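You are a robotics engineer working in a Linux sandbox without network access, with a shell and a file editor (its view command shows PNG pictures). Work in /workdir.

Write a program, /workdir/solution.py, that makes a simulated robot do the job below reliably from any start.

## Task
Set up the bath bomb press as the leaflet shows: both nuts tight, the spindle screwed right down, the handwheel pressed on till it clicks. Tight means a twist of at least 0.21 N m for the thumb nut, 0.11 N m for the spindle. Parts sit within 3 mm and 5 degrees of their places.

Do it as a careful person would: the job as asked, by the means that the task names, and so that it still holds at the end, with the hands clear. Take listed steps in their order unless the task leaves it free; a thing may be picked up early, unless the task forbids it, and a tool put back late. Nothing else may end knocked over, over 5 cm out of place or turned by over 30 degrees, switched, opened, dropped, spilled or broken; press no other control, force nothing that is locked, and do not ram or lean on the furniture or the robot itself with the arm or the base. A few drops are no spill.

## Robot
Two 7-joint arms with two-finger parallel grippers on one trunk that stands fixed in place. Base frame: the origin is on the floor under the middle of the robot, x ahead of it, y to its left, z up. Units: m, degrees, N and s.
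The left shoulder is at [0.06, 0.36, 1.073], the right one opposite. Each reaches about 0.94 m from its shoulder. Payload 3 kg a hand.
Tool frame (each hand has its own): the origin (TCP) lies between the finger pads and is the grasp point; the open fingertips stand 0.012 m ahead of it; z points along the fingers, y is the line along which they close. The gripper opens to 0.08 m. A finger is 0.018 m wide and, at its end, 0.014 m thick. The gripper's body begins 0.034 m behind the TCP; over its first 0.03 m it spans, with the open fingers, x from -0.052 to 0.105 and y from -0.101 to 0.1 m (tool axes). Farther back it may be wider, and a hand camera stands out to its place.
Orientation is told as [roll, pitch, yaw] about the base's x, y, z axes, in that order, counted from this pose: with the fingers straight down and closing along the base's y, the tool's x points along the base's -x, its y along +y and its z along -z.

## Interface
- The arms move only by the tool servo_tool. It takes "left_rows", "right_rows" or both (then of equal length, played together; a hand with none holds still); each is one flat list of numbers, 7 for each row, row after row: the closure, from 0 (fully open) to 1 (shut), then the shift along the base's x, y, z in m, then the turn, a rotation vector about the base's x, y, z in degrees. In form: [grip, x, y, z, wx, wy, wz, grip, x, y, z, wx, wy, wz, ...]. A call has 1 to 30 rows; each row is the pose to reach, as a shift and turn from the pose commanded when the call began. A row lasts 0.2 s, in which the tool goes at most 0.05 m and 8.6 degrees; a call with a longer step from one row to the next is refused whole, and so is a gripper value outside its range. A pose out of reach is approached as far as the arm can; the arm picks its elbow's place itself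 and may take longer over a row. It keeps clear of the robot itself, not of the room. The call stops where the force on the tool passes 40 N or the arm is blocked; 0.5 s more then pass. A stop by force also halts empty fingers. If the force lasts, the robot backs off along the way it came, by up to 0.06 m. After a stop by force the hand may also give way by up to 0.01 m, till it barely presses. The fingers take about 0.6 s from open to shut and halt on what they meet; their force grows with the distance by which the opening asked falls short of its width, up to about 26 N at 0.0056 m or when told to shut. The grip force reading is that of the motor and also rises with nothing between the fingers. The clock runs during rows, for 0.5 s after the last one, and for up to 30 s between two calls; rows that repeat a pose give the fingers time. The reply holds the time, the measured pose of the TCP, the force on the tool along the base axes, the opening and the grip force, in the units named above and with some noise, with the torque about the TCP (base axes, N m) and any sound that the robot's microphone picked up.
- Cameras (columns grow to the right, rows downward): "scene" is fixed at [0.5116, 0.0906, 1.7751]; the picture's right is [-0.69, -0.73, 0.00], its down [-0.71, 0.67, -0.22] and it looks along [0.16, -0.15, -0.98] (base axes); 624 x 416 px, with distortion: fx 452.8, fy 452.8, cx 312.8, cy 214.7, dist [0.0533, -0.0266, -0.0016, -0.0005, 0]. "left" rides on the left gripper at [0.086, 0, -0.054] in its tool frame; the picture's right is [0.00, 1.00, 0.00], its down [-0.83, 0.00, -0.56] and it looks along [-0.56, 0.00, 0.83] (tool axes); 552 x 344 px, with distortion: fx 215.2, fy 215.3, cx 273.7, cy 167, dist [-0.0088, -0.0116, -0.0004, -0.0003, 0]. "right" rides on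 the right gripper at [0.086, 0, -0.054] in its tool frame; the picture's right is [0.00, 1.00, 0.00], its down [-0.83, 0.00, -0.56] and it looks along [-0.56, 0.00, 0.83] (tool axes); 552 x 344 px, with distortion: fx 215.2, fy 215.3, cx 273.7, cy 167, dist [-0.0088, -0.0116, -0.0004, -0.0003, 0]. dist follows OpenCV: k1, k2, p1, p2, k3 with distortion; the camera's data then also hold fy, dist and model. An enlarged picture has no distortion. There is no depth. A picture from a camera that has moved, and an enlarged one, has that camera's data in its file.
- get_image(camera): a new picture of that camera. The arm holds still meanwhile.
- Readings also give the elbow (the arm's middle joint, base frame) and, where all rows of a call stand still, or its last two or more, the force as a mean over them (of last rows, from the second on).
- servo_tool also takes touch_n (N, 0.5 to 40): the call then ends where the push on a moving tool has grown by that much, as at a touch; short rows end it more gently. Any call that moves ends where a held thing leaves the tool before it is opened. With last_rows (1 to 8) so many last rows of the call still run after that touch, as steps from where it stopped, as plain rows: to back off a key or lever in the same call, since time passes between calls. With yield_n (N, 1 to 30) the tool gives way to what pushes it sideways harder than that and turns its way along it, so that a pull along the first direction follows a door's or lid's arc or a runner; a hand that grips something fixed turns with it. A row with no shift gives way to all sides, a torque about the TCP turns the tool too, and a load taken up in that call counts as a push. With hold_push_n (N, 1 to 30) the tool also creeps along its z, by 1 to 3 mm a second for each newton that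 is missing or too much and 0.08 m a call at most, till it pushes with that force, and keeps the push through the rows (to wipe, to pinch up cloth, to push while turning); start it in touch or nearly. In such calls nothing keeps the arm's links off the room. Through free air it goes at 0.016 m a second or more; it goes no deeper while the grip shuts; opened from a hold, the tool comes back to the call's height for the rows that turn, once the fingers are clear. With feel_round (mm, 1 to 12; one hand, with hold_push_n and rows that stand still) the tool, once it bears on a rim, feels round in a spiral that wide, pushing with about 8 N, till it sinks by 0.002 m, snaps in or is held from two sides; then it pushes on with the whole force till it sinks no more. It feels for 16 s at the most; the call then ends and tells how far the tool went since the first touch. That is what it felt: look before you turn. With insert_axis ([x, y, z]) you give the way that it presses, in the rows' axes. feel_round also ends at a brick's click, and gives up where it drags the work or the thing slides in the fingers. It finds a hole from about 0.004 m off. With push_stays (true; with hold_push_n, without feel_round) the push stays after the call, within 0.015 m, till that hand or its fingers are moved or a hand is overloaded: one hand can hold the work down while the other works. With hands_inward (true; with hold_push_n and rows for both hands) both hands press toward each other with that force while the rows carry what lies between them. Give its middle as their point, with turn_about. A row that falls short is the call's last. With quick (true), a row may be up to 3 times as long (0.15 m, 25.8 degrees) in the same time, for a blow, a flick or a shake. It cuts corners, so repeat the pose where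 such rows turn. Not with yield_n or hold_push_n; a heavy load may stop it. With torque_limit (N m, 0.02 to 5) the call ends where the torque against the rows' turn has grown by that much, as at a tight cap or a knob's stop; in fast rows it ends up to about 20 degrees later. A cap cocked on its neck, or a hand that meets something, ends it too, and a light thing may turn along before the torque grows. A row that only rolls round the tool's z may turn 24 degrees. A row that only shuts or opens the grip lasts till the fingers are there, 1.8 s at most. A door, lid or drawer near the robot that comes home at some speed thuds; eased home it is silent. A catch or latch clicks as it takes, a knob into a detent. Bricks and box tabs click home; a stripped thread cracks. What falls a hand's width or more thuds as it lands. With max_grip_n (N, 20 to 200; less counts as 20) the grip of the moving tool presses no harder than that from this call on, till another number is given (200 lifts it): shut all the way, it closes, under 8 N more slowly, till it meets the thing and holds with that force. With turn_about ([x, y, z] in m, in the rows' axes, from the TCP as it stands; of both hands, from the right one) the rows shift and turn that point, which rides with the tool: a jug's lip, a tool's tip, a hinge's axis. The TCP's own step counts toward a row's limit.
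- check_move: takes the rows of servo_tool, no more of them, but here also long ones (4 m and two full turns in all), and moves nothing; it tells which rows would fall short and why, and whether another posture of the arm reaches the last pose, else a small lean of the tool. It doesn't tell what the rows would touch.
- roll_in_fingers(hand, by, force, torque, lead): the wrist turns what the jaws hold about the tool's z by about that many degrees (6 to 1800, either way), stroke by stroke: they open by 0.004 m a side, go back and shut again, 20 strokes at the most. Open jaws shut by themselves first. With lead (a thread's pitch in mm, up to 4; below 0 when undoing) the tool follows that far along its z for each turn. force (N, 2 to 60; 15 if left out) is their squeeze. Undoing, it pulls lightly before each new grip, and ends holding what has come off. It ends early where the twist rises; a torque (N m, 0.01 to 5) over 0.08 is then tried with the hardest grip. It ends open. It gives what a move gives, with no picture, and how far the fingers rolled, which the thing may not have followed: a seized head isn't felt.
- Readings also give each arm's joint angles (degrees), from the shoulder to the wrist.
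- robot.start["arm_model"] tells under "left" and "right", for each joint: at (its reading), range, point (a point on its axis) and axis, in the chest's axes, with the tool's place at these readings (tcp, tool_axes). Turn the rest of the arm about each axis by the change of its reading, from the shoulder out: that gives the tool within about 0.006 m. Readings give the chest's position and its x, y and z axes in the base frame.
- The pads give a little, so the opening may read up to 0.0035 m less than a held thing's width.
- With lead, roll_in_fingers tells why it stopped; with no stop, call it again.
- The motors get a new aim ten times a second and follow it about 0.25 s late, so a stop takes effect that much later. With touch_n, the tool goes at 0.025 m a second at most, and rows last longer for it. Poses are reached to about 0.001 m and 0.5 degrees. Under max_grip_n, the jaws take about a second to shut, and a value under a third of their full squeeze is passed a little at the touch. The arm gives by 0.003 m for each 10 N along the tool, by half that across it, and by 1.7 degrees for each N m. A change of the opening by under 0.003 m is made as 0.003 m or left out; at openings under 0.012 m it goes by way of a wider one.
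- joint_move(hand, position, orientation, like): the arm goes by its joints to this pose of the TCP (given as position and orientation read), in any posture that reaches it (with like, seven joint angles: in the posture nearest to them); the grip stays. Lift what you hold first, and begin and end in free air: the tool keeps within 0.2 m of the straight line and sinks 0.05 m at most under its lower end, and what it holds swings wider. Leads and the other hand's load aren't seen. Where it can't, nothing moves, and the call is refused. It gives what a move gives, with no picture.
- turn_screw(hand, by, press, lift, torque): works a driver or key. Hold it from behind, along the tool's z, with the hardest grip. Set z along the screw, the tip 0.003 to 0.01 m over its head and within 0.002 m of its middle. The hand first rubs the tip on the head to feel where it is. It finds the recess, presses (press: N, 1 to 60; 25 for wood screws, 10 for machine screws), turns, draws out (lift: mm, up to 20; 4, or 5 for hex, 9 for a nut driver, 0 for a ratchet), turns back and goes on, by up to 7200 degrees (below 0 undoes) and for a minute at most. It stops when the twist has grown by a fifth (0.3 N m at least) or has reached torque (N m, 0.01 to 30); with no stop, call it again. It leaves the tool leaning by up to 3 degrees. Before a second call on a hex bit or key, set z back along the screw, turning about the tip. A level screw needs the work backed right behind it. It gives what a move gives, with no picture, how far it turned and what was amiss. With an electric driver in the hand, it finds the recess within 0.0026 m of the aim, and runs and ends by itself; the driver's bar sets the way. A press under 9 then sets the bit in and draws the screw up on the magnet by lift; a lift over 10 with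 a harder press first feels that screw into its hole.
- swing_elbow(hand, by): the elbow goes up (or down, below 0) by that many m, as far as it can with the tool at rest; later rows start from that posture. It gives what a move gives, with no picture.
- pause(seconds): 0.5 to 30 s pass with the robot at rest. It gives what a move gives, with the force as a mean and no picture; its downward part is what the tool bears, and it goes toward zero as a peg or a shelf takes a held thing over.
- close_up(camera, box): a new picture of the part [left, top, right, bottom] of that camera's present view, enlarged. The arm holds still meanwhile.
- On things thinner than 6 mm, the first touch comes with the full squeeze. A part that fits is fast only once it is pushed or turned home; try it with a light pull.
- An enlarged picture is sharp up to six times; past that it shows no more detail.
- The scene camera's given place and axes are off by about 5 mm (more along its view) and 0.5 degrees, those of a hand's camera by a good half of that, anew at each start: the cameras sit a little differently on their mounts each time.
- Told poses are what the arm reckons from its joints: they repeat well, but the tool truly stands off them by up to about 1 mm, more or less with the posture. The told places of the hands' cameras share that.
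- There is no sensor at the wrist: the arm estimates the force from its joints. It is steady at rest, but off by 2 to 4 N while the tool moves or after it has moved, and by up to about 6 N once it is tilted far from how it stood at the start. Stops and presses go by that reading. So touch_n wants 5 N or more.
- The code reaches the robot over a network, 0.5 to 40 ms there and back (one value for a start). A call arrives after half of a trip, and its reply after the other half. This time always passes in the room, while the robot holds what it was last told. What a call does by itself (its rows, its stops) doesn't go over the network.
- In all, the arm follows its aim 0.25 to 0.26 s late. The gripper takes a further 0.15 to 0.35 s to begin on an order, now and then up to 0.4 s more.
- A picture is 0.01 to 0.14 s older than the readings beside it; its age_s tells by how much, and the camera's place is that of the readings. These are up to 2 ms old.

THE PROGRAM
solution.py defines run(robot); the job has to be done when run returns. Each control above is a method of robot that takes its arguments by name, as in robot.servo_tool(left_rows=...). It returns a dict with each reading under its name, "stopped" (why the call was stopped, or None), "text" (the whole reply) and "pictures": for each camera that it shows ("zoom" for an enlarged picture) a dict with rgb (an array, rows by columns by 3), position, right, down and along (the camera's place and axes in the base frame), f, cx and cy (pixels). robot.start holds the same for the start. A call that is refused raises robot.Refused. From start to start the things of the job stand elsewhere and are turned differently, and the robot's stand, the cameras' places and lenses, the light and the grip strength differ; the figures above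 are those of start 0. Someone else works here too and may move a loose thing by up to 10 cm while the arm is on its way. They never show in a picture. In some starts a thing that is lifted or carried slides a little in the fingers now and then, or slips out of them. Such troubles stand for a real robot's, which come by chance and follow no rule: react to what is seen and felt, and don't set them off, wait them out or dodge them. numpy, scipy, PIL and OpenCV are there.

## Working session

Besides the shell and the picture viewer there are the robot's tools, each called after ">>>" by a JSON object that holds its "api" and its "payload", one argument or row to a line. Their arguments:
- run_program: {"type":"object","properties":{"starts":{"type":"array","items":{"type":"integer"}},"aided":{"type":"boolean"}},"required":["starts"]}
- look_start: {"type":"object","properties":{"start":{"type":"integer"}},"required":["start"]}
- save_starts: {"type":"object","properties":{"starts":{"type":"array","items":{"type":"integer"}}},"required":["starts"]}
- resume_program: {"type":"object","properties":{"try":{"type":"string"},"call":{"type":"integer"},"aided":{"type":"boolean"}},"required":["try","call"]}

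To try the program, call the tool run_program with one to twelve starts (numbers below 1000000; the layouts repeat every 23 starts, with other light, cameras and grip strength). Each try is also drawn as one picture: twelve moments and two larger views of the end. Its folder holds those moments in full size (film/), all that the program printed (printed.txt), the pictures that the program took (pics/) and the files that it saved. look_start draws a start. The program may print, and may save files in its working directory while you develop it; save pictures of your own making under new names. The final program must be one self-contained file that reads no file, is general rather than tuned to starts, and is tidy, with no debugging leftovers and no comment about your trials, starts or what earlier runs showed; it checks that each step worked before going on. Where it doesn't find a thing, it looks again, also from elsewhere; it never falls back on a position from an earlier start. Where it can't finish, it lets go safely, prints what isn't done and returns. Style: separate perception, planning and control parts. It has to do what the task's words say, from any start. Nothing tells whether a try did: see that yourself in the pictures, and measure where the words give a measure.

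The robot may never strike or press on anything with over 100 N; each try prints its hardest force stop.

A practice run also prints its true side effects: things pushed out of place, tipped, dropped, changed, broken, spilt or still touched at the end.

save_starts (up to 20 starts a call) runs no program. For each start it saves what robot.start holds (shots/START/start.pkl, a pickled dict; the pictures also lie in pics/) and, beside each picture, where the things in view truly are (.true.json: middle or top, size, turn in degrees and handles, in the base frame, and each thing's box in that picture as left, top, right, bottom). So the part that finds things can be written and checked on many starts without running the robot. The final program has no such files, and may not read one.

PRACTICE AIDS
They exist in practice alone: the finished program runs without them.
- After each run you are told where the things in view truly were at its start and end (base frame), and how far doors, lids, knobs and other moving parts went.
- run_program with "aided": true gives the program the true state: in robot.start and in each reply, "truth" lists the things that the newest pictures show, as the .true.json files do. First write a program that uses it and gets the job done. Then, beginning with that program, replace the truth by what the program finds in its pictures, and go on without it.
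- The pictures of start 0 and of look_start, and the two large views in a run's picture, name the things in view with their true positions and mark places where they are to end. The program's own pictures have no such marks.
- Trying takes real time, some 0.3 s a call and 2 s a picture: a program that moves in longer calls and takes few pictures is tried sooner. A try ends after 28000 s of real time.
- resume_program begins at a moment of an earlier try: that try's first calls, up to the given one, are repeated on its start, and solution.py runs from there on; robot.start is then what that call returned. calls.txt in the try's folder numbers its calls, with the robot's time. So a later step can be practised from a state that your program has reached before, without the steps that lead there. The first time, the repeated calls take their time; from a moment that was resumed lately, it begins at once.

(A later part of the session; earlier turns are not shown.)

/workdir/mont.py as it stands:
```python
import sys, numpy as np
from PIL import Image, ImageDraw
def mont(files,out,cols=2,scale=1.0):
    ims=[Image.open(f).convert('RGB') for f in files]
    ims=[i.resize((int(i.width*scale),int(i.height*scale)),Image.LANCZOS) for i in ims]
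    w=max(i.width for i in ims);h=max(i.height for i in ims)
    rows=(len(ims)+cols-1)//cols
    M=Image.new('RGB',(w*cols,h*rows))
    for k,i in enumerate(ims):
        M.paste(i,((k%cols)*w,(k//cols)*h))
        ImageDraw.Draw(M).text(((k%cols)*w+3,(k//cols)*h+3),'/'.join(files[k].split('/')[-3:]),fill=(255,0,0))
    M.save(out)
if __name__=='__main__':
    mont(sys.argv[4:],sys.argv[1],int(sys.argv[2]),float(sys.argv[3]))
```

View /tmp/m.png

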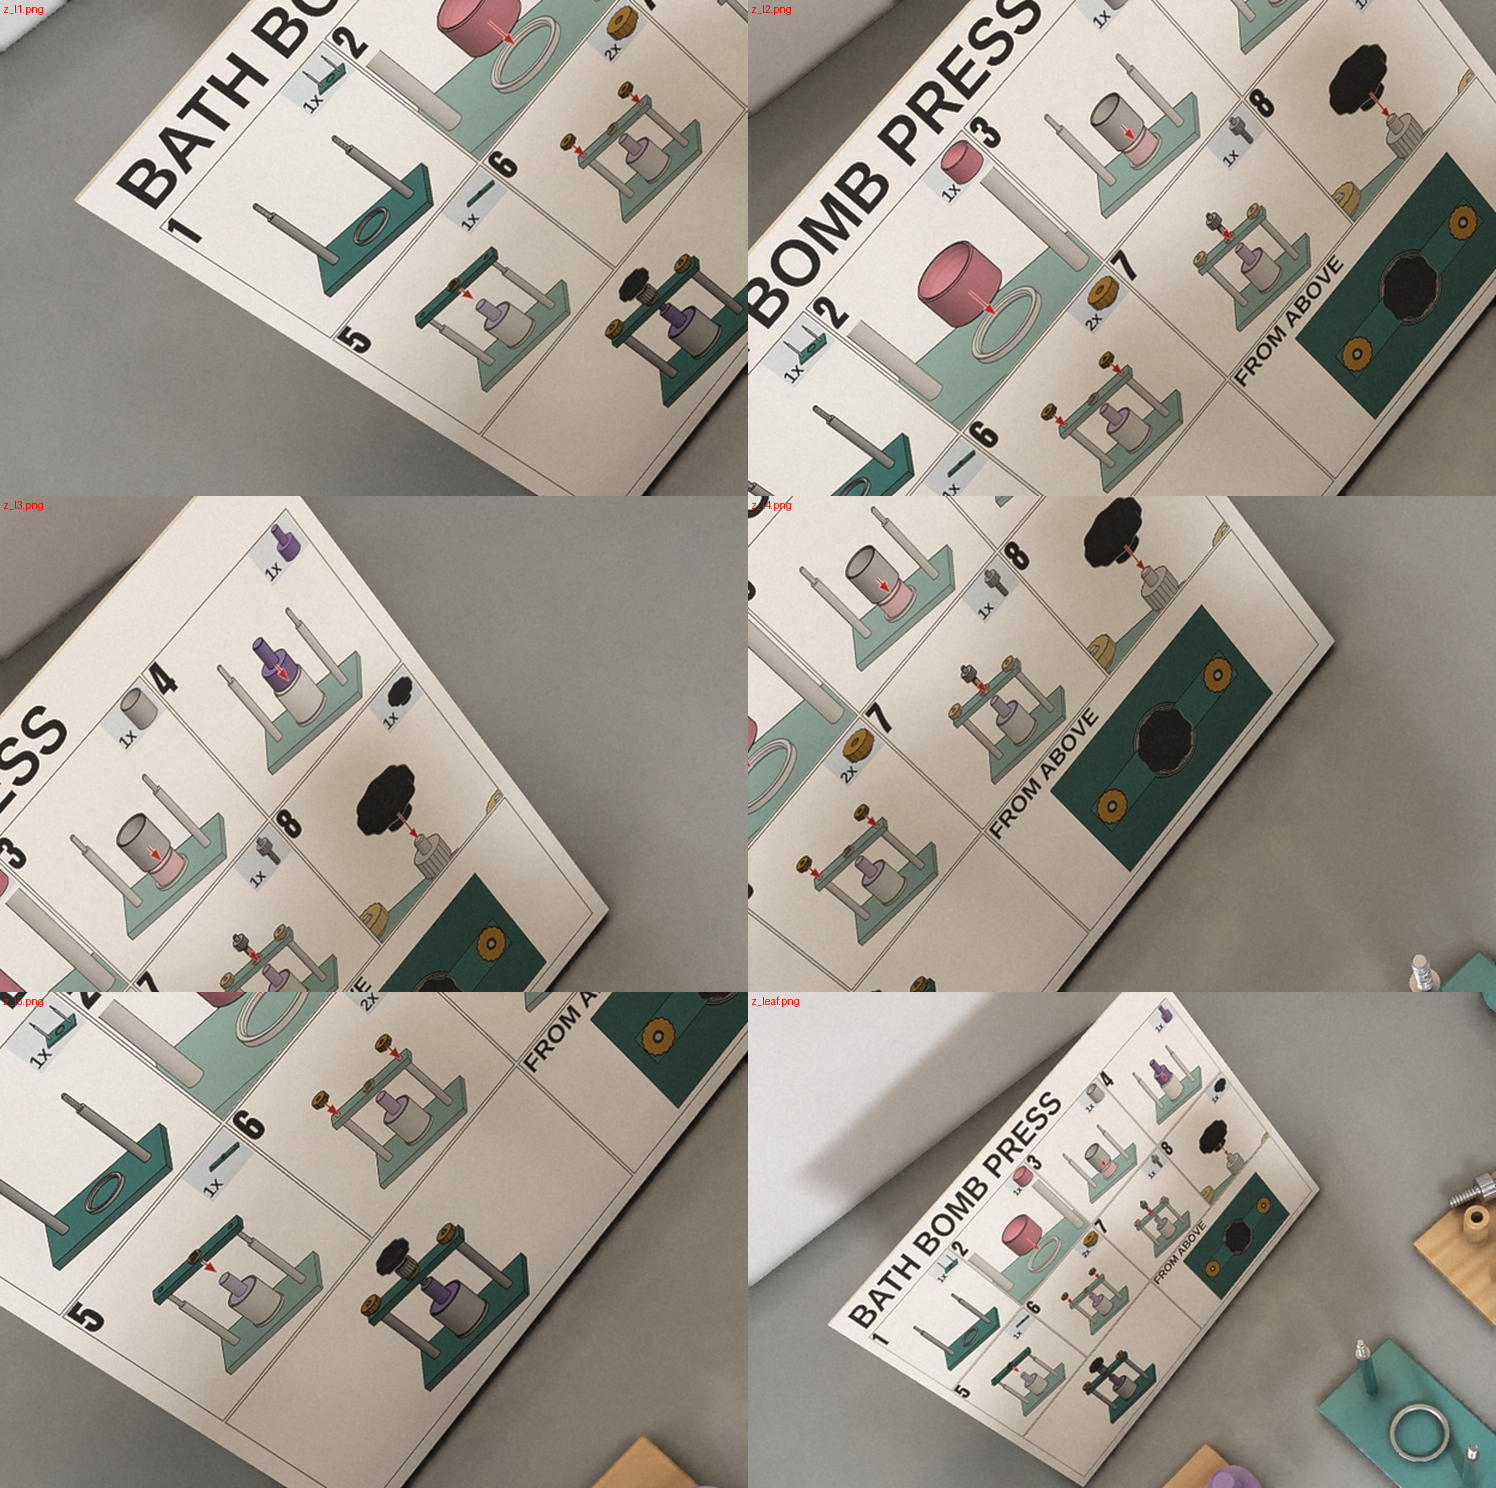

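View /tmp/m2.png

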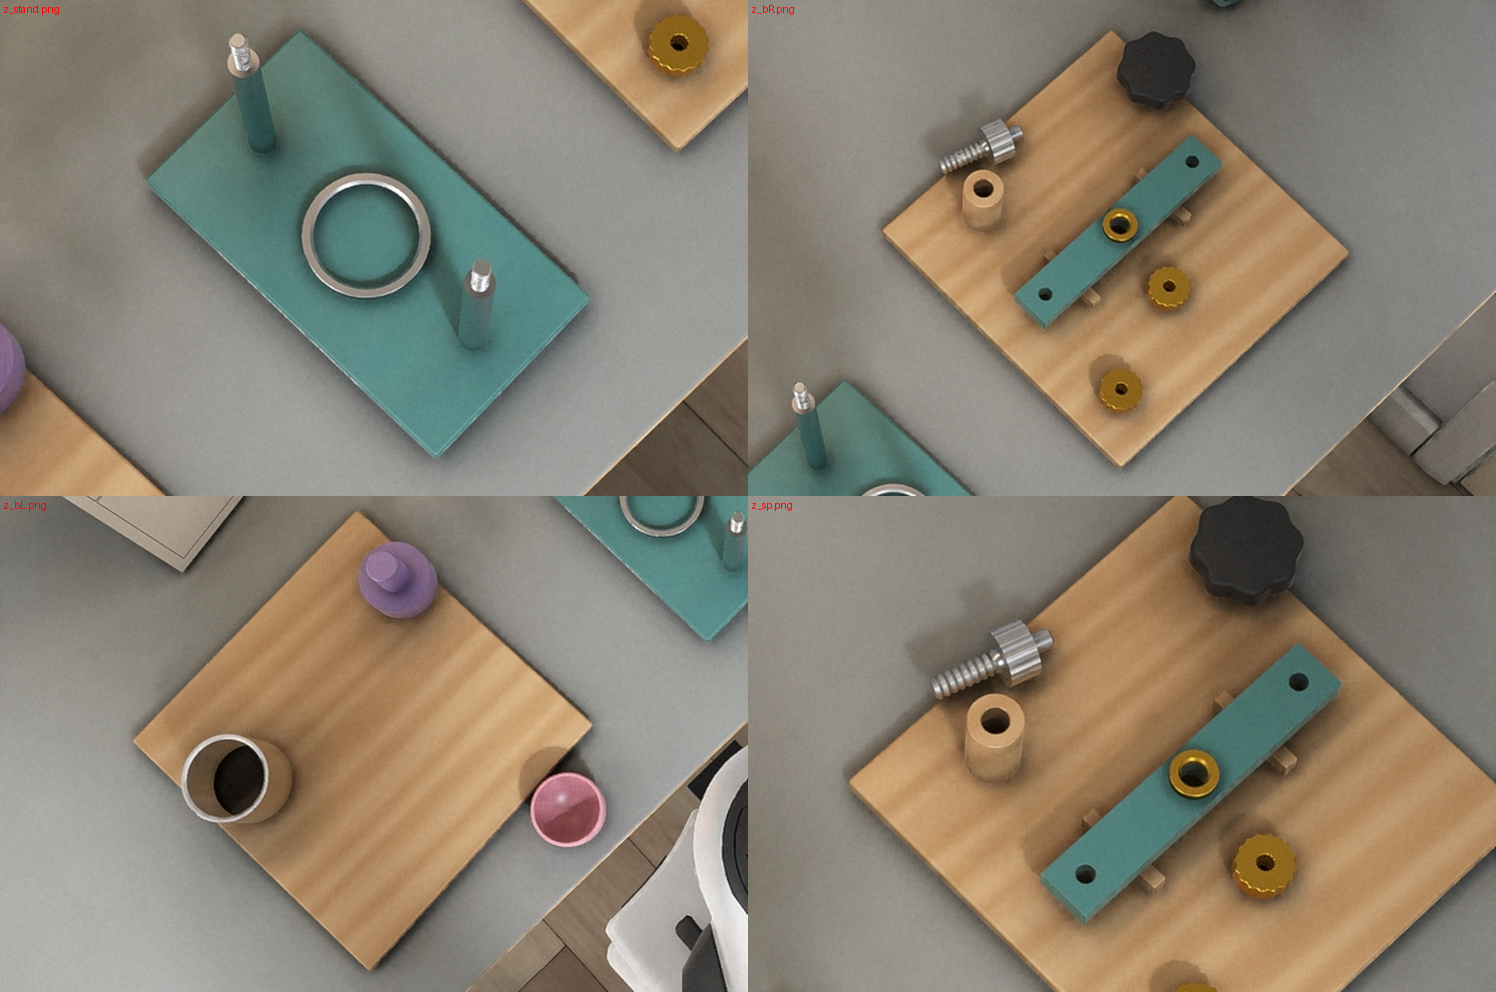

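```bash
cd /workdir; python3 mont.py /tmp/m.png 3 1.0 $(for i in 0 1 2 3 4 5 6 7 8 9 10 11; do echo shots/$i/pics/000_scene.png; done); python3 - <<'EOF'
import json,pickle
for i in range(12):
    t=json.load(open(f'shots/{i}/pics/000_scene.true.json'))['things']
    s=pickle.load(open(f'shots/{i}/start.pkl','rb'))
    print(i,'L',s['left_position'],s['left_orientation'],'R',s['right_position'],'chest',s['chest position'],'cam',s['pictures']['scene']['position'],s['pictures']['scene']['f'], s['pictures']['scene']['rgb'].shape)
    for o in t: print('   ',o['name'],o['centre'],o['size'],o['yaw'],o['tilt'],o['foot_top_z'])
print(s.keys(), s['pictures']['scene'].keys())
EOF
```

```text
0 L [0.4815, 0.0585, 1.0143] [0.0, 0.0, 0.0] R [0.4292, -0.3536, 1.0397] chest [0.0002, 0.0002, 1.073] cam [0.5116 0.0906 1.7751] 452.8 (416, 624, 3)
    press stand [0.711, -0.065, 0.822] [0.2, 0.11, 0.165] -177.0 0 [0.74, 0.905]
    pink mold cup [0.589, 0.139, 0.756] [0.051, 0.051, 0.032] -39.0 0 [0.74, 0.772]
    mold sleeve [0.761, 0.291, 0.779] [0.059, 0.059, 0.058] -10.0 0 [0.75, 0.808]
    purple plunger [0.795, 0.118, 0.787] [0.051, 0.051, 0.073] 138.0 0 [0.75, 0.823]
    crossbar [0.758, -0.325, 0.768] [0.174, 0.03, 0.017] -90.0 0 [0.76, 0.777]
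    thumb nut [0.675, -0.245, 0.757] [0.03, 0.03, 0.015] 42.0 0 [0.75, 0.765]
    thumb nut [0.705, -0.322, 0.757] [0.03, 0.03, 0.015] -19.0 0 [0.75, 0.765]
    spindle [0.869, -0.299, 0.764] [0.028, 0.028, 0.064] 73.0 90 [0.75, 0.778]
    black handwheel [0.826, -0.43, 0.763] [0.054, 0.054, 0.026] -16.0 0 [0.75, 0.776]
    parts board [0.733, 0.211, 0.745] [0.23, 0.24, 0.01] -85.0 0 [0.74, 0.75]
    parts board [0.758, -0.325, 0.765] [0.23, 0.24, 0.05] -90.0 0 [0.74, 0.79]
1 L [0.4867, 0.2822, 1.0299] [0.0, 0.0, 0.0] R [0.5037, -0.1386, 1.0641] chest [0.0001, -0.0, 1.073] cam [0.4812 0.0938 1.8132] 537.0 (416, 624, 3)
    press stand [0.74, 0.152, 0.822] [0.2, 0.11, 0.165] -2.0 0 [0.74, 0.905]
    pink mold cup [0.596, 0.292, 0.756] [0.051, 0.051, 0.032] 67.0 0 [0.74, 0.772]
    mold sleeve [0.699, 0.504, 0.776] [0.059, 0.059, 0.058] 82.0 17 [0.739, 0.813]
    purple plunger [0.854, 0.264, 0.787] [0.051, 0.051, 0.073] -35.0 0 [0.75, 0.823]
    crossbar [0.758, -0.175, 0.768] [0.174, 0.03, 0.017] -90.0 0 [0.76, 0.777]
    thumb nut [0.606, -0.154, 0.747] [0.03, 0.03, 0.015] 4.0 0 [0.74, 0.755]
    thumb nut [0.611, -0.201, 0.747] [0.03, 0.03, 0.015] 168.0 0 [0.74, 0.755]
    spindle [0.87, -0.092, 0.764] [0.028, 0.028, 0.064] 14.0 90 [0.75, 0.778]
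    black handwheel [0.838, -0.23, 0.763] [0.054, 0.054, 0.026] -90.0 0 [0.75, 0.776]
    parts board [0.758, 0.375, 0.745] [0.23, 0.24, 0.01] -90.0 0 [0.74, 0.75]
    parts board [0.758, -0.175, 0.765] [0.23, 0.24, 0.05] -90.0 0 [0.74, 0.79]
2 L [0.5415, 0.208, 1.0497] [0.0, 0.0, 0.0] R [0.4548, -0.2398, 1.0684] chest [-0.0, 0.0, 1.073] cam [ 0.5117 -0.1556  1.8362] 549.7 (416, 624, 3)
    press stand [0.692, 0.008, 0.822] [0.2, 0.11, 0.165] 58.0 0 [0.74, 0.905]
    pink mold cup [0.609, 0.188, 0.761] [0.051, 0.051, 0.032] -110.0 13 [0.738, 0.784]
    mold sleeve [0.748, 0.439, 0.775] [0.059, 0.059, 0.058] 63.0 14 [0.737, 0.813]
    purple plunger [0.809, 0.227, 0.787] [0.051, 0.051, 0.073] -83.0 0 [0.75, 0.823]
    crossbar [0.747, -0.278, 0.768] [0.174, 0.03, 0.017] -96.0 0 [0.76, 0.777]
    thumb nut [0.793, -0.271, 0.757] [0.03, 0.03, 0.015] -12.0 0 [0.75, 0.765]
    thumb nut [0.675, -0.287, 0.757] [0.03, 0.03, 0.015] 144.0 0 [0.75, 0.765]
    spindle [0.877, -0.26, 0.755] [0.028, 0.028, 0.064] 87.0 94 [0.736, 0.774]
    black handwheel [0.814, -0.398, 0.763] [0.054, 0.054, 0.026] -25.0 0 [0.75, 0.776]
    parts board [0.74, 0.303, 0.745] [0.23, 0.24, 0.01] -83.0 0 [0.74, 0.75]
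    parts board [0.747, -0.278, 0.765] [0.23, 0.24, 0.05] -96.0 0 [0.74, 0.79]
3 L [0.4062, 0.0609, 1.0822] [0.0, 0.0, 0.0] R [0.4395, -0.3259, 1.0247] chest [-0.0, 0.0, 1.0731] cam [0.3685 0.3578 1.5843] 460.6 (416, 624, 3)
    press stand [0.794, -0.083, 0.822] [0.2, 0.11, 0.165] -97.0 0 [0.74, 0.905]
    pink mold cup [0.668, 0.08, 0.756] [0.051, 0.051, 0.032] -132.0 0 [0.74, 0.772]
    mold sleeve [0.76, 0.216, 0.779] [0.059, 0.059, 0.058] 150.0 0 [0.75, 0.808]
    purple plunger [0.881, 0.125, 0.787] [0.051, 0.051, 0.073] -90.0 0 [0.75, 0.823]
    crossbar [0.802, -0.394, 0.768] [0.174, 0.03, 0.017] -100.0 0 [0.76, 0.777]
    thumb nut [0.712, -0.308, 0.757] [0.03, 0.03, 0.015] -120.0 0 [0.75, 0.765]
    thumb nut [0.688, -0.393, 0.757] [0.03, 0.03, 0.015] -33.0 0 [0.75, 0.765]
    spindle [0.942, -0.38, 0.755] [0.028, 0.028, 0.064] 39.0 92 [0.736, 0.774]
    black handwheel [0.852, -0.492, 0.763] [0.054, 0.054, 0.026] -57.0 0 [0.75, 0.776]
4 L [0.5246, 0.1893, 0.9957] [0.0, 0.0, 0.0] R [0.5807, -0.2685, 0.9935] chest [-0.0001, -0.0001, 1.073] cam [0.2003 0.9022 2.2345] 564.1 (416, 624, 3)
    press stand [0.784, -0.021, 0.822] [0.2, 0.11, 0.165] 60.0 0 [0.74, 0.905]
    pink mold cup [0.645, 0.326, 0.766] [0.051, 0.051, 0.032] 113.0 0 [0.75, 0.782]
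    mold sleeve [0.753, 0.375, 0.779] [0.059, 0.059, 0.058] -126.0 0 [0.75, 0.808]
    purple plunger [0.823, 0.179, 0.787] [0.051, 0.051, 0.073] -38.0 0 [0.75, 0.823]
    crossbar [0.758, -0.275, 0.768] [0.174, 0.03, 0.017] -90.0 0 [0.76, 0.777]
    thumb nut [0.631, -0.222, 0.753] [0.03, 0.03, 0.015] -34.0 55 [0.732, 0.773]
    thumb nut [0.602, -0.296, 0.747] [0.03, 0.03, 0.015] -167.0 0 [0.74, 0.755]
    spindle [0.866, -0.207, 0.764] [0.028, 0.028, 0.064] -128.0 90 [0.75, 0.778]
    black handwheel [0.838, -0.33, 0.763] [0.054, 0.054, 0.026] -90.0 0 [0.75, 0.776]
    parts board [0.758, -0.275, 0.765] [0.23, 0.24, 0.05] -90.0 0 [0.74, 0.79]
    parts board [0.755, 0.269, 0.745] [0.23, 0.24, 0.01] -93.0 0 [0.74, 0.75]
5 L [0.5444, 0.1718, 1.041] [0.0, 0.0, 0.0] R [0.5577, -0.2855, 1.0087] chest [0.0, 0.0002, 1.073] cam [ 0.4816 -0.4178  1.6586] 418.3 (416, 624, 3)
    press stand [0.751, 0.046, 0.822] [0.2, 0.11, 0.165] -109.0 0 [0.74, 0.905]
    pink mold cup [0.622, 0.234, 0.762] [0.051, 0.051, 0.032] 12.0 16 [0.738, 0.786]
    mold sleeve [0.77, 0.468, 0.774] [0.059, 0.059, 0.058] -158.0 11 [0.738, 0.81]
    purple plunger [0.802, 0.132, 0.766] [0.051, 0.051, 0.073] 163.0 90 [0.731, 0.8]
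    crossbar [0.753, -0.216, 0.768] [0.174, 0.03, 0.017] -86.0 0 [0.76, 0.777]
    thumb nut [0.629, -0.153, 0.757] [0.03, 0.03, 0.015] 0.0 0 [0.75, 0.765]
    thumb nut [0.69, -0.266, 0.757] [0.03, 0.03, 0.015] -19.0 0 [0.75, 0.765]
    spindle [0.805, -0.222, 0.764] [0.028, 0.028, 0.064] 21.0 90 [0.75, 0.778]
    black handwheel [0.849, -0.294, 0.763] [0.054, 0.054, 0.026] 55.0 0 [0.75, 0.776]
    parts board [0.753, -0.216, 0.765] [0.23, 0.24, 0.05] -86.0 0 [0.74, 0.79]
    parts board [0.758, 0.325, 0.745] [0.23, 0.24, 0.01] -90.0 0 [0.74, 0.75]
6 L [0.602, 0.1766, 1.0368] [-0.1, 0.0, 0.0] R [0.6003, -0.3129, 1.0693] chest [-0.0, -0.0, 1.073] cam [0.5146 0.2092 1.8063] 364.3 (416, 624, 3)
    press stand [0.755, -0.008, 0.822] [0.2, 0.11, 0.165] -116.0 0 [0.74, 0.905]
    pink mold cup [0.619, 0.223, 0.761] [0.051, 0.051, 0.032] 17.0 12 [0.739, 0.783]
    mold sleeve [0.725, 0.377, 0.779] [0.059, 0.059, 0.058] -120.0 0 [0.75, 0.808]
    purple plunger [0.815, 0.174, 0.787] [0.051, 0.051, 0.073] -139.0 0 [0.75, 0.823]
    crossbar [0.758, -0.283, 0.768] [0.174, 0.03, 0.017] -95.0 0 [0.76, 0.777]
    thumb nut [0.669, -0.218, 0.757] [0.03, 0.03, 0.015] 71.0 0 [0.75, 0.765]
    thumb nut [0.695, -0.303, 0.757] [0.03, 0.03, 0.015] 72.0 0 [0.75, 0.765]
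    spindle [0.852, -0.275, 0.764] [0.028, 0.028, 0.064] -23.0 90 [0.75, 0.778]
    black handwheel [0.851, -0.4, 0.763] [0.054, 0.054, 0.026] 108.0 0 [0.75, 0.776]
    parts board [0.762, 0.284, 0.745] [0.23, 0.24, 0.01] -88.0 0 [0.74, 0.75]
    parts board [0.758, -0.283, 0.765] [0.23, 0.24, 0.05] -95.0 0 [0.74, 0.79]
7 L [0.5857, 0.153, 1.0468] [0.0, 0.0, 0.0] R [0.5527, -0.3106, 1.0024] chest [0.0, 0.0001, 1.073] cam [0.3552 1.062  1.6083] 564.1 (416, 624, 3)
    press stand [0.694, 0.052, 0.822] [0.2, 0.11, 0.165] -3.0 0 [0.74, 0.905]
    pink mold cup [0.594, 0.303, 0.756] [0.051, 0.051, 0.032] -31.0 0 [0.74, 0.772]
    mold sleeve [0.804, 0.439, 0.779] [0.059, 0.059, 0.058] 156.0 0 [0.75, 0.808]
    purple plunger [0.817, 0.244, 0.787] [0.051, 0.051, 0.073] 165.0 0 [0.75, 0.823]
    crossbar [0.756, -0.237, 0.768] [0.174, 0.03, 0.017] -93.0 0 [0.76, 0.777]
    thumb nut [0.629, -0.156, 0.75] [0.03, 0.03, 0.015] -144.0 20 [0.736, 0.764]
    thumb nut [0.679, -0.273, 0.757] [0.03, 0.03, 0.015] -93.0 0 [0.75, 0.765]
    spindle [0.882, -0.184, 0.756] [0.028, 0.028, 0.064] -13.0 94 [0.739, 0.772]
    black handwheel [0.819, -0.338, 0.763] [0.054, 0.054, 0.026] 86.0 0 [0.75, 0.776]
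    parts board [0.756, -0.237, 0.765] [0.23, 0.24, 0.05] -93.0 0 [0.74, 0.79]
    parts board [0.751, 0.358, 0.745] [0.23, 0.24, 0.01] -94.0 0 [0.74, 0.75]
8 L [0.6096, 0.2673, 1.086] [-0.1, -0.1, 0.0] R [0.5621, -0.2453, 1.0948] chest [0.0001, 0.0001, 1.073] cam [0.1746 0.597  1.4395] 514.0 (416, 624, 3)
    press stand [0.748, 0.088, 0.822] [0.2, 0.11, 0.165] 176.0 0 [0.74, 0.905]
    pink mold cup [0.631, 0.272, 0.766] [0.051, 0.051, 0.032] 51.0 0 [0.75, 0.782]
    mold sleeve [0.829, 0.452, 0.779] [0.059, 0.059, 0.058] 129.0 0 [0.75, 0.808]
    purple plunger [0.88, 0.274, 0.782] [0.051, 0.051, 0.073] -162.0 15 [0.737, 0.826]
    crossbar [0.767, -0.189, 0.768] [0.174, 0.03, 0.017] -73.0 0 [0.76, 0.777]
    thumb nut [0.627, -0.223, 0.747] [0.03, 0.03, 0.015] -111.0 0 [0.74, 0.755]
    thumb nut [0.706, -0.222, 0.757] [0.03, 0.03, 0.015] 50.0 0 [0.75, 0.765]
    spindle [0.844, -0.16, 0.764] [0.028, 0.028, 0.064] 128.0 90 [0.75, 0.778]
    black handwheel [0.855, -0.25, 0.763] [0.054, 0.054, 0.026] -99.0 0 [0.75, 0.776]
    parts board [0.74, 0.374, 0.745] [0.23, 0.24, 0.01] -87.0 0 [0.74, 0.75]
    parts board [0.767, -0.189, 0.765] [0.23, 0.24, 0.05] -73.0 0 [0.74, 0.79]
9 L [0.586, 0.1862, 1.0107] [0.0, 0.0, 0.0] R [0.544, -0.2581, 1.0555] chest [0.0001, -0.0001, 1.0729] cam [0.4939 0.0316 1.8078] 535.4 (416, 624, 3)
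    press stand [0.719, -0.001, 0.822] [0.2, 0.11, 0.165] -64.0 0 [0.74, 0.905]
    pink mold cup [0.643, 0.24, 0.766] [0.051, 0.051, 0.032] 81.0 0 [0.75, 0.782]
    mold sleeve [0.688, 0.426, 0.769] [0.059, 0.059, 0.058] -8.0 0 [0.74, 0.798]
    purple plunger [0.872, 0.156, 0.782] [0.051, 0.051, 0.073] -22.0 16 [0.737, 0.827]
    crossbar [0.76, -0.279, 0.768] [0.174, 0.03, 0.017] -94.0 0 [0.76, 0.777]
    thumb nut [0.71, -0.189, 0.757] [0.03, 0.03, 0.015] 46.0 0 [0.75, 0.765]
    thumb nut [0.704, -0.268, 0.757] [0.03, 0.03, 0.015] -84.0 0 [0.75, 0.765]
    spindle [0.812, -0.228, 0.764] [0.028, 0.028, 0.064] -117.0 90 [0.75, 0.778]
    black handwheel [0.837, -0.339, 0.763] [0.054, 0.054, 0.026] -94.0 0 [0.75, 0.776]
    parts board [0.755, 0.276, 0.745] [0.23, 0.24, 0.01] -87.0 0 [0.74, 0.75]
    parts board [0.76, -0.279, 0.765] [0.23, 0.24, 0.05] -94.0 0 [0.74, 0.79]
10 L [0.5199, 0.0909, 1.0949] [0.0, 0.0, 0.0] R [0.5071, -0.3112, 1.0431] chest [-0.0001, 0.0, 1.0731] cam [ 0.5216 -0.575   1.6682] 363.7 (416, 624, 3)
    press stand [0.789, -0.104, 0.822] [0.2, 0.11, 0.165] 92.0 0 [0.74, 0.905]
    pink mold cup [0.784, 0.125, 0.766] [0.051, 0.051, 0.032] 125.0 0 [0.75, 0.782]
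    mold sleeve [0.774, 0.327, 0.775] [0.059, 0.059, 0.058] 57.0 14 [0.738, 0.812]
    purple plunger [0.866, 0.11, 0.787] [0.051, 0.051, 0.073] 67.0 0 [0.75, 0.823]
    crossbar [0.808, -0.375, 0.768] [0.174, 0.03, 0.017] -90.0 0 [0.76, 0.777]
    thumb nut [0.741, -0.398, 0.757] [0.03, 0.03, 0.015] -110.0 0 [0.75, 0.765]
    thumb nut [0.654, -0.42, 0.747] [0.03, 0.03, 0.015] 11.0 0 [0.74, 0.755]
    spindle [0.86, -0.352, 0.764] [0.028, 0.028, 0.064] 2.0 90 [0.75, 0.778]
    black handwheel [0.906, -0.428, 0.763] [0.054, 0.054, 0.026] 31.0 0 [0.75, 0.776]
    parts board [0.808, -0.375, 0.765] [0.23, 0.24, 0.05] -90.0 0 [0.74, 0.79]
11 L [0.5643, 0.2075, 1.0185] [0.0, 0.0, 0.0] R [0.5131, -0.2677, 1.0751] chest [-0.0001, -0.0001, 1.0732] cam [0.508  0.074  1.8478] 561.7 (416, 624, 3)
    press stand [0.746, -0.008, 0.822] [0.2, 0.11, 0.165] -52.0 0 [0.74, 0.905]
    pink mold cup [0.741, 0.219, 0.766] [0.051, 0.051, 0.032] -40.0 0 [0.75, 0.782]
    mold sleeve [0.852, 0.393, 0.779] [0.059, 0.059, 0.058] 79.0 0 [0.75, 0.808]
    purple plunger [0.896, 0.167, 0.782] [0.051, 0.051, 0.073] -59.0 19 [0.738, 0.827]
    crossbar [0.758, -0.275, 0.768] [0.174, 0.03, 0.017] -90.0 0 [0.76, 0.777]
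    thumb nut [0.625, -0.199, 0.749] [0.03, 0.03, 0.015] -28.0 16 [0.737, 0.762]
    thumb nut [0.608, -0.308, 0.747] [0.03, 0.03, 0.015] 91.0 0 [0.74, 0.755]
    spindle [0.885, -0.245, 0.755] [0.028, 0.028, 0.064] -50.0 94 [0.734, 0.776]
    black handwheel [0.827, -0.367, 0.763] [0.054, 0.054, 0.026] 145.0 0 [0.75, 0.776]
    parts board [0.783, 0.283, 0.745] [0.23, 0.24, 0.01] -93.0 0 [0.74, 0.75]
    parts board [0.758, -0.275, 0.765] [0.23, 0.24, 0.05] -90.0 0 [0.74, 0.79]
dict_keys(['stopped', 'text', 'time', 'left_position', 'left_orientation', 'left_wrist_force', 'left_ft_torque', 'left_opening', 'left_grip_force', 'left_joint angles', 'left_elbow', 'right_position', 'right_orientation', 'right_wrist_force', 'right_ft_torque', 'right_opening', 'right_grip_force', 'right_joint angles', 'right_elbow', 'chest position', 'chest axes', 'pictures', 'arm_model']) dict_keys(['position', 'right', 'down', 'along', 'f', 'cx', 'cy', 'fy', 'dist', 'model', 'age_s', 'rgb'])
```

View /tmp/m.png

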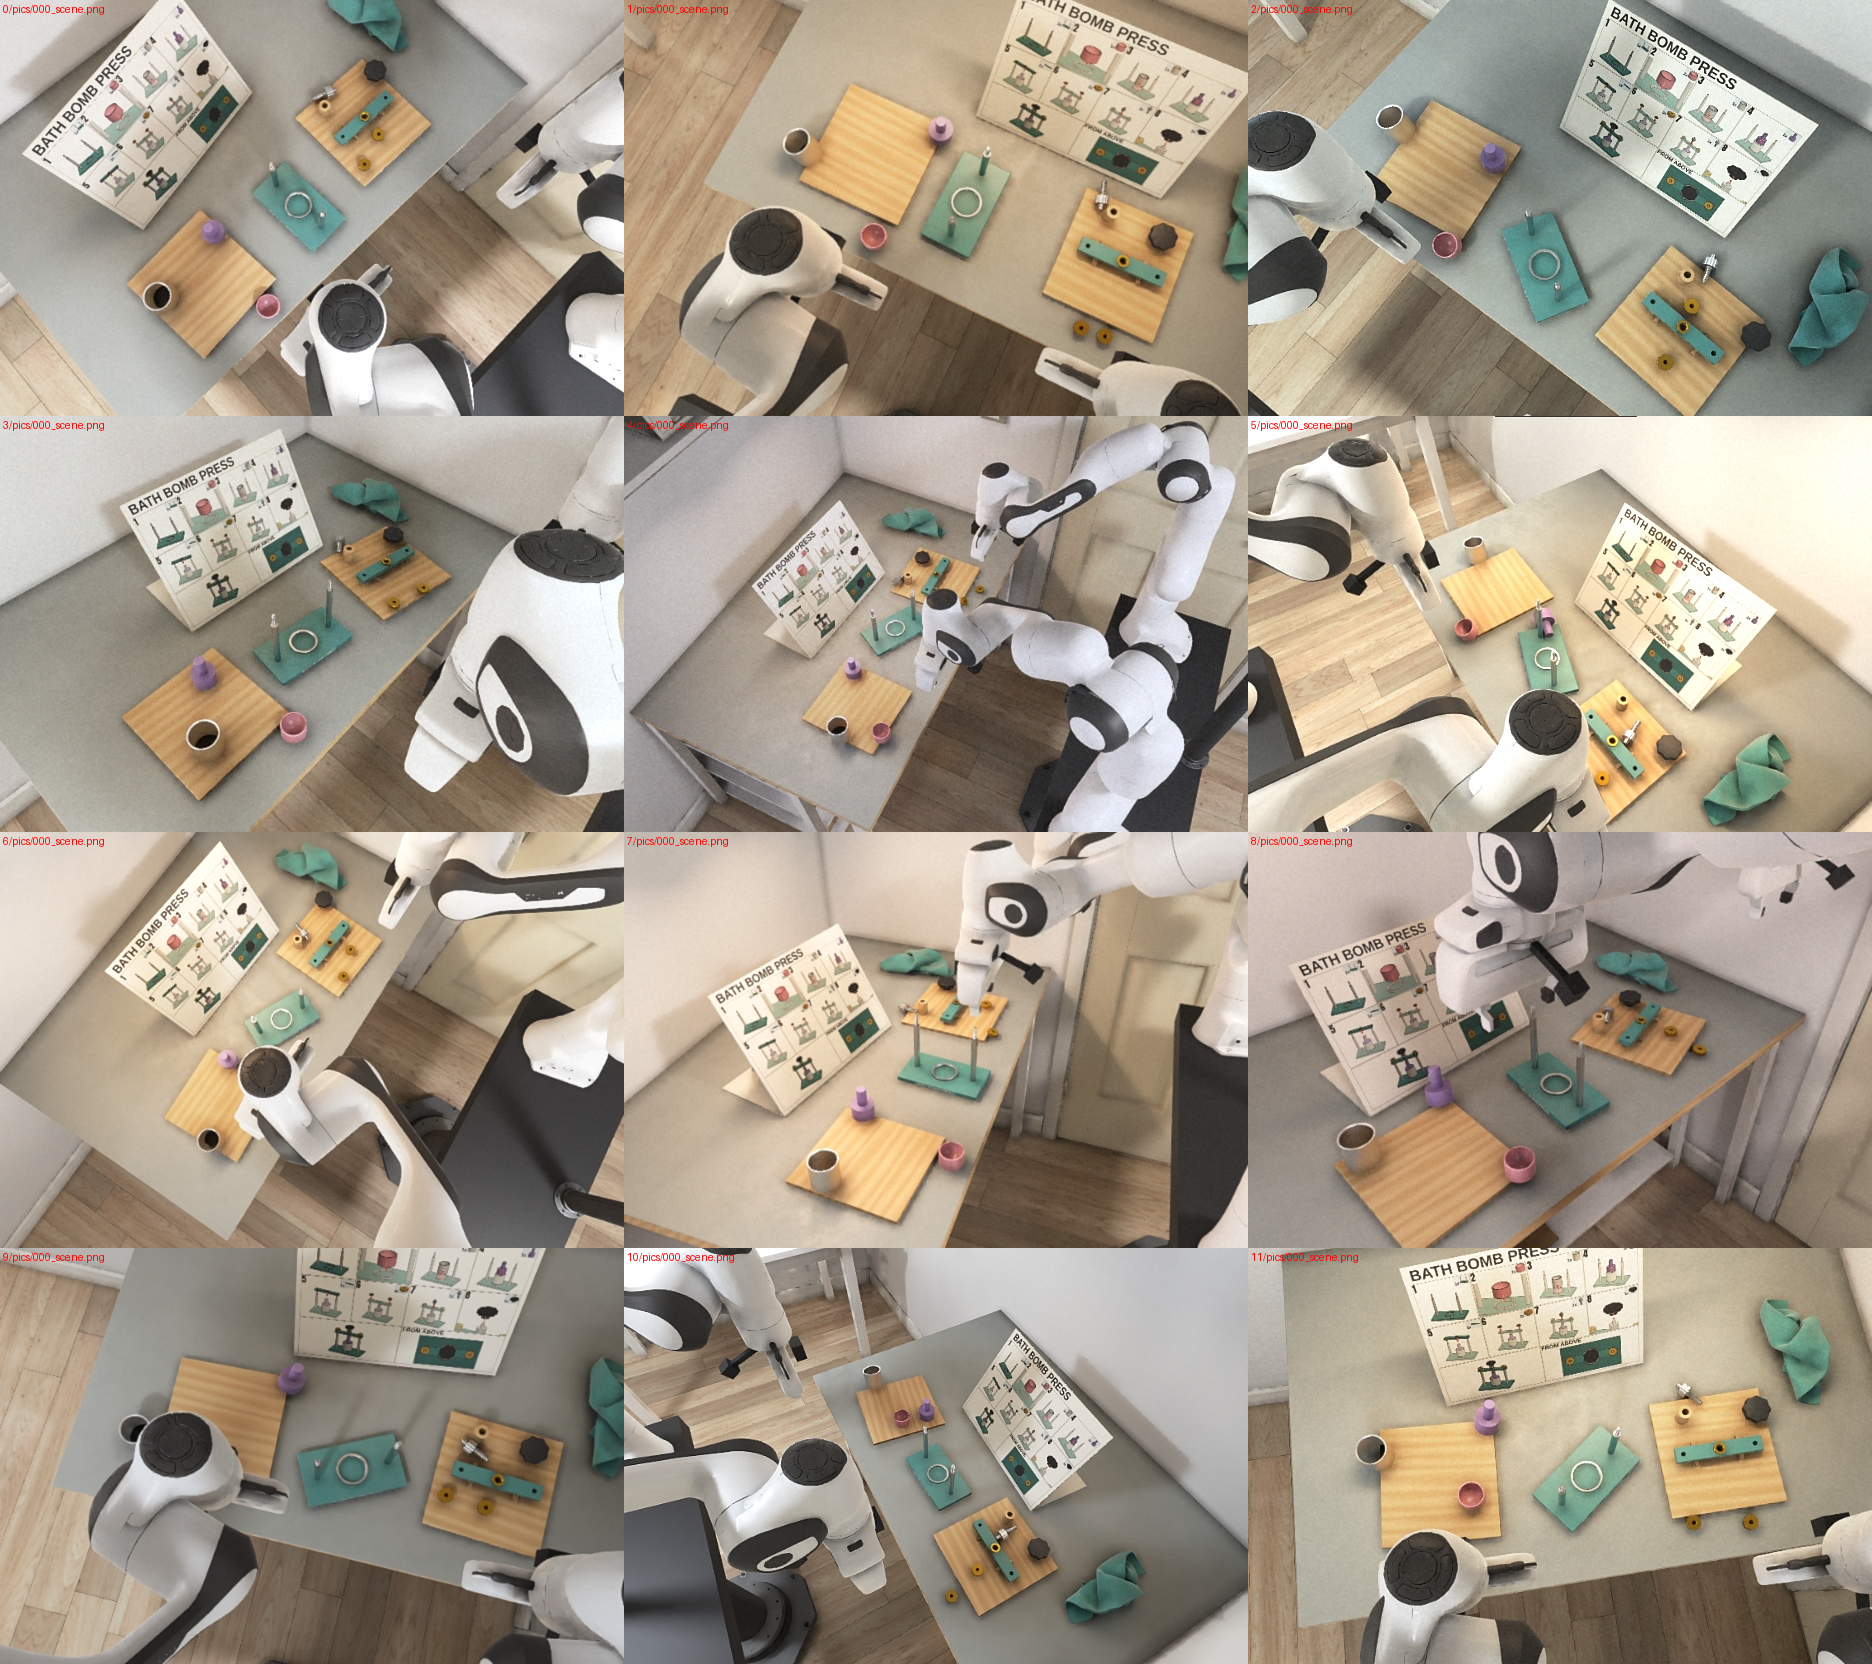

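```bash
cd /workdir; cat > solution.py <<'EOF'
import numpy as np, pickle, time
from PIL import Image
def run(robot):
    boxes={'h':[170,0,380,210],'h2':[480,0,624,120],'st':[240,160,380,320],'bR':[320,140,480,260],'bL':[70,220,300,400],'pl':[150,220,230,300],'cup':[240,300,310,365],'sl':[70,275,150,350]}
    for k,b in boxes.items():
        r=robot.close_up(camera='scene',box=b)
        p=r['pictures']['zoom']
        Image.fromarray(p['rgb']).save('z_%s.png'%k)
    t=time.time()
    r=robot.servo_tool(left_rows=[0,0,0,0.01,0,0,0]*2)
    print(time.time()-t, r.keys(), r['pictures'].keys(), r['text'])
    t=time.time()
    r=robot.get_image(camera='left')
    print(time.time()-t, r.keys(), r['pictures'].keys(), r['text'])
    t=time.time()
    r=robot.close_up(camera='left',box=[200,200,350,300])
    print(time.time()-t, r.keys(), r['pictures'].keys(), r['text'],{a:c for a,c in r['pictures']['zoom'].items() if a!='rgb'},r['pictures']['zoom']['rgb'].shape)
    r=robot.close_up(camera='left',box=[0,0,552,344])
    print(r['text'],{a:c for a,c in r['pictures']['zoom'].items() if a!='rgb'},r['pictures']['zoom']['rgb'].shape)
    r=robot.close_up(camera='left',box=[200,200,240,240])
    print(r['text'],{a:c for a,c in r['pictures']['zoom'].items() if a!='rgb'},r['pictures']['zoom']['rgb'].shape)
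    r=robot.check_move(left_rows=[0,0.5,0,0.01,0,0,0])
    print(r)
    r=robot.check_move(left_rows=[0,0.05,0,0.01,0,0,0])
    print(r)
EOF
```

```text
(no output)
```

>>> {"api": "run_program", "payload": {
  "starts": [8]
}}

```text
start 8: the program ran to its end; ended at 2 s after 15 calls; force stops 0; side effects: none; picture: runs/003_start8/film.png
truly, at the start (base frame, m): press stand middle [0.748, 0.088, 0.822], turned 176.0 degrees; pink mold cup middle [0.631, 0.272, 0.766], turned 51.0 degrees; mold sleeve middle [0.829, 0.452, 0.779], turned 129.0 degrees; purple plunger middle [0.88, 0.274, 0.782], turned -162.0 degrees; crossbar middle [0.767, -0.189, 0.768], turned -73.0 degrees; thumb nut middle [0.627, -0.223, 0.747], turned -111.0 degrees; thumb nut middle [0.706, -0.222, 0.757], turned 50.0 degrees; spindle middle [0.844, -0.16, 0.764], turned 128.0 degrees; black handwheel middle [0.855, -0.25, 0.763], turned -99.0 degrees; parts board middle [0.74, 0.374, 0.745], turned -87.0 degrees; parts board middle [0.767, -0.189, 0.765], turned -73.0 degrees
truly, at the end (base frame, m): press stand middle [0.748, 0.088, 0.822], turned 176.0 degrees; pink mold cup middle [0.631, 0.272, 0.766], turned 51.0 degrees; mold sleeve middle [0.829, 0.452, 0.779], turned 129.0 degrees; purple plunger middle [0.88, 0.274, 0.782], turned -162.0 degrees; crossbar middle [0.767, -0.189, 0.768], turned -73.0 degrees; thumb nut middle [0.627, -0.223, 0.747], turned -111.0 degrees; thumb nut middle [0.706, -0.222, 0.757], turned 50.0 degrees; spindle middle [0.844, -0.16, 0.764], turned 128.0 degrees; black handwheel middle [0.855, -0.25, 0.763], turned -99.0 degrees; parts board middle [0.74, 0.374, 0.745], turned -87.0 degrees; parts board middle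 [0.767, -0.189, 0.765], turned -73.0 degrees
ning', 'right_grip_force', 'right_joint angles', 'right_elbow', "left joints allow a turn about the tool's z of", 'chest position', 'chest axes', 'pictures']) dict_keys([]) time: 2.2
left_position: [0.6096, 0.2673, 1.096]
left_orientation: [-0.1, -0.1, 0.0]
left_wrist_force: [2.0, -1.9, -0.4]
left_ft_torque: [0.17, 0.19, -0.15]
left_opening: 0.08
left_grip_force: 0.0
left_joint angles: [7.5, 0.6, 2.1, 114.0, 0.1, 65.3, 9.5]
left_elbow: [0.1449, 0.3459, 1.388]
right_position: [0.5621, -0.2453, 1.0948]
right_orientation: [0.0, 0.0, 0.0]
right_wrist_force: [0.1, 0.0, 0.0]
right_ft_torque: [0.0, 0.0, 0.0]
right_opening: 0.08
right_grip_force: 0.1
right_joint angles: [7.9, -6.6, 4.9, 122.6, 0.6, 64.0, 12.5]
right_elbow: [0.1041, -0.347, 1.396]
left joints allow a turn about the tool's z of: [210.0, -100.0]
chest position: [0.0001, 0.0001, 1.073]
chest axes: [[1.0, 0.0, 0.0], [0.0, 1.0, 0.0], [0.0, 0.0, 1.0]]
0.36908435821533203 dict_keys(['stopped', 'text', 'taken', 'pictures']) dict_keys(['left']) taken
0.3487842082977295 dict_keys(['stopped', 'text', '3.43 times; it has an f, cx and cy of its own', 'pictures']) dict_keys(['zoom']) 3.43 times; it has an f, cx and cy of its own {'position': array([0.5248, 0.2672, 1.1498]), 'right': array([ 1.0e-04,  1.0e+00, -1.3e-03]), 'down': array([8.257e-01, 8.000e-04, 5.640e-01]), 'along': array([ 0.564 , -0.0012, -0.8257]), 'f': 738.5, 'cx': 271.2, 'cy': -113.5, 'age_s': 0.047} (347, 552, 3)
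0.85 times; it has an f, cx and cy of its own {'position': array([0.5248, 0.2672, 1.1498]), 'right': array([ 1.0e-04,  1.0e+00, -1.3e-03]), 'down': array([8.257e-01, 8.000e-04, 5.640e-01]), 'along': array([ 0.564 , -0.0012, -0.8257]), 'f': 183.3, 'cx': 269.6, 'cy': 165.2, 'age_s': 0.047} (347, 552, 3)
8.63 times; it has an f, cx and cy of its own {'position': array([0.5248, 0.2672, 1.1498]), 'right': array([ 1.0e-04,  1.0e+00, -1.3e-03]), 'down': array([8.257e-01, 8.000e-04, 5.640e-01]), 'along': array([ 0.564 , -0.0012, -0.8257]), 'f': 1858.2, 'cx': 740.6, 'cy': -285.3, 'age_s': 0.033} (347, 552, 3)
{'stopped': None, 'text': 'left hand would fall short: row 1 (row 1: the arm is stretched; short by 0.287 m and 0.0 degrees; no clear posture reaches the last pose from here)', 'left hand would fall short': 'row 1 (row 1: the arm is stretched; short by 0.287 m and 0.0 degrees; no clear posture reaches the last pose from here)', 'pictures': {}}
{'stopped': None, 'text': 'every row is in reach', 'every row is in reach': '', 'pictures': {}}
```

```bash
cd /workdir/runs/003_start8; python3 ../../mont.py /tmp/m.png 3 1.0 z_h.png z_h2.png z_st.png z_bR.png z_bL.png z_pl.png z_cup.png z_sl.png; head -c 1500 printed.txt; cat calls.txt; ls pics
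```

```text
0.6195449829101562 dict_keys(['stopped', 'text', 'time', 'left_position', 'left_orientation', 'left_wrist_force', 'left_ft_torque', 'left_opening', 'left_grip_force', 'left_joint angles', 'left_elbow', 'right_position', 'right_orientation', 'right_wrist_force', 'right_ft_torque', 'right_opening', 'right_grip_force', 'right_joint angles', 'right_elbow', "left joints allow a turn about the tool's z of", 'chest position', 'chest axes', 'pictures']) dict_keys([]) time: 2.2
left_position: [0.6096, 0.2673, 1.096]
left_orientation: [-0.1, -0.1, 0.0]
left_wrist_force: [2.0, -1.9, -0.4]
left_ft_torque: [0.17, 0.19, -0.15]
left_opening: 0.08
left_grip_force: 0.0
left_joint angles: [7.5, 0.6, 2.1, 114.0, 0.1, 65.3, 9.5]
left_elbow: [0.1449, 0.3459, 1.388]
right_position: [0.5621, -0.2453, 1.0948]
right_orientation: [0.0, 0.0, 0.0]
right_wrist_force: [0.1, 0.0, 0.0]
right_ft_torque: [0.0, 0.0, 0.0]
right_opening: 0.08
right_grip_force: 0.1
right_joint angles: [7.9, -6.6, 4.9, 122.6, 0.6, 64.0, 12.5]
right_elbow: [0.1041, -0.347, 1.396]
left joints allow a turn about the tool's z of: [210.0, -100.0]
chest position: [0.0001, 0.0001, 1.073]
chest axes: [[1.0, 0.0, 0.0], [0.0, 1.0, 0.0], [0.0, 0.0, 1.0]]
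0.36908435821533203 dict_keys(['stopped', 'text', 'taken', 'pictures']) dict_keys(['left']) taken
0.3487842082977295 dict_keys(['stopped', 'text', '3.43 times; it has an f, cx and cy of its own', 'pictures']) dict_keys(['zoom']) 3.43 times; it has an f, cx and cy of its own {'position': arra1 0.0 s close_up
2 0.2 s close_up
3 0.3 s close_up
4 0.5 s close_up
5 0.7 s close_up
6 0.8 s close_up
7 0.9 s close_up
8 1.1 s close_up
9 2.2 s servo_tool
10 2.2 s get_image
11 2.2 s close_up
12 2.2 s close_up
13 2.2 s close_up
14 2.2 s check_move
15 2.3 s check_move
000_left.json
000_left.png
000_right.json
000_right.png
000_scene.json
000_scene.png
001_zoom.json
001_zoom.png
002_zoom.json
002_zoom.png
003_zoom.json
003_zoom.png
004_zoom.json
004_zoom.png
005_zoom.json
005_zoom.png
006_zoom.json
006_zoom.png
007_zoom.json
007_zoom.png
008_zoom.json
008_zoom.png
010_left.json
010_left.png
011_zoom.json
011_zoom.png
012_zoom.json
012_zoom.png
013_zoom.json
013_zoom.png
```

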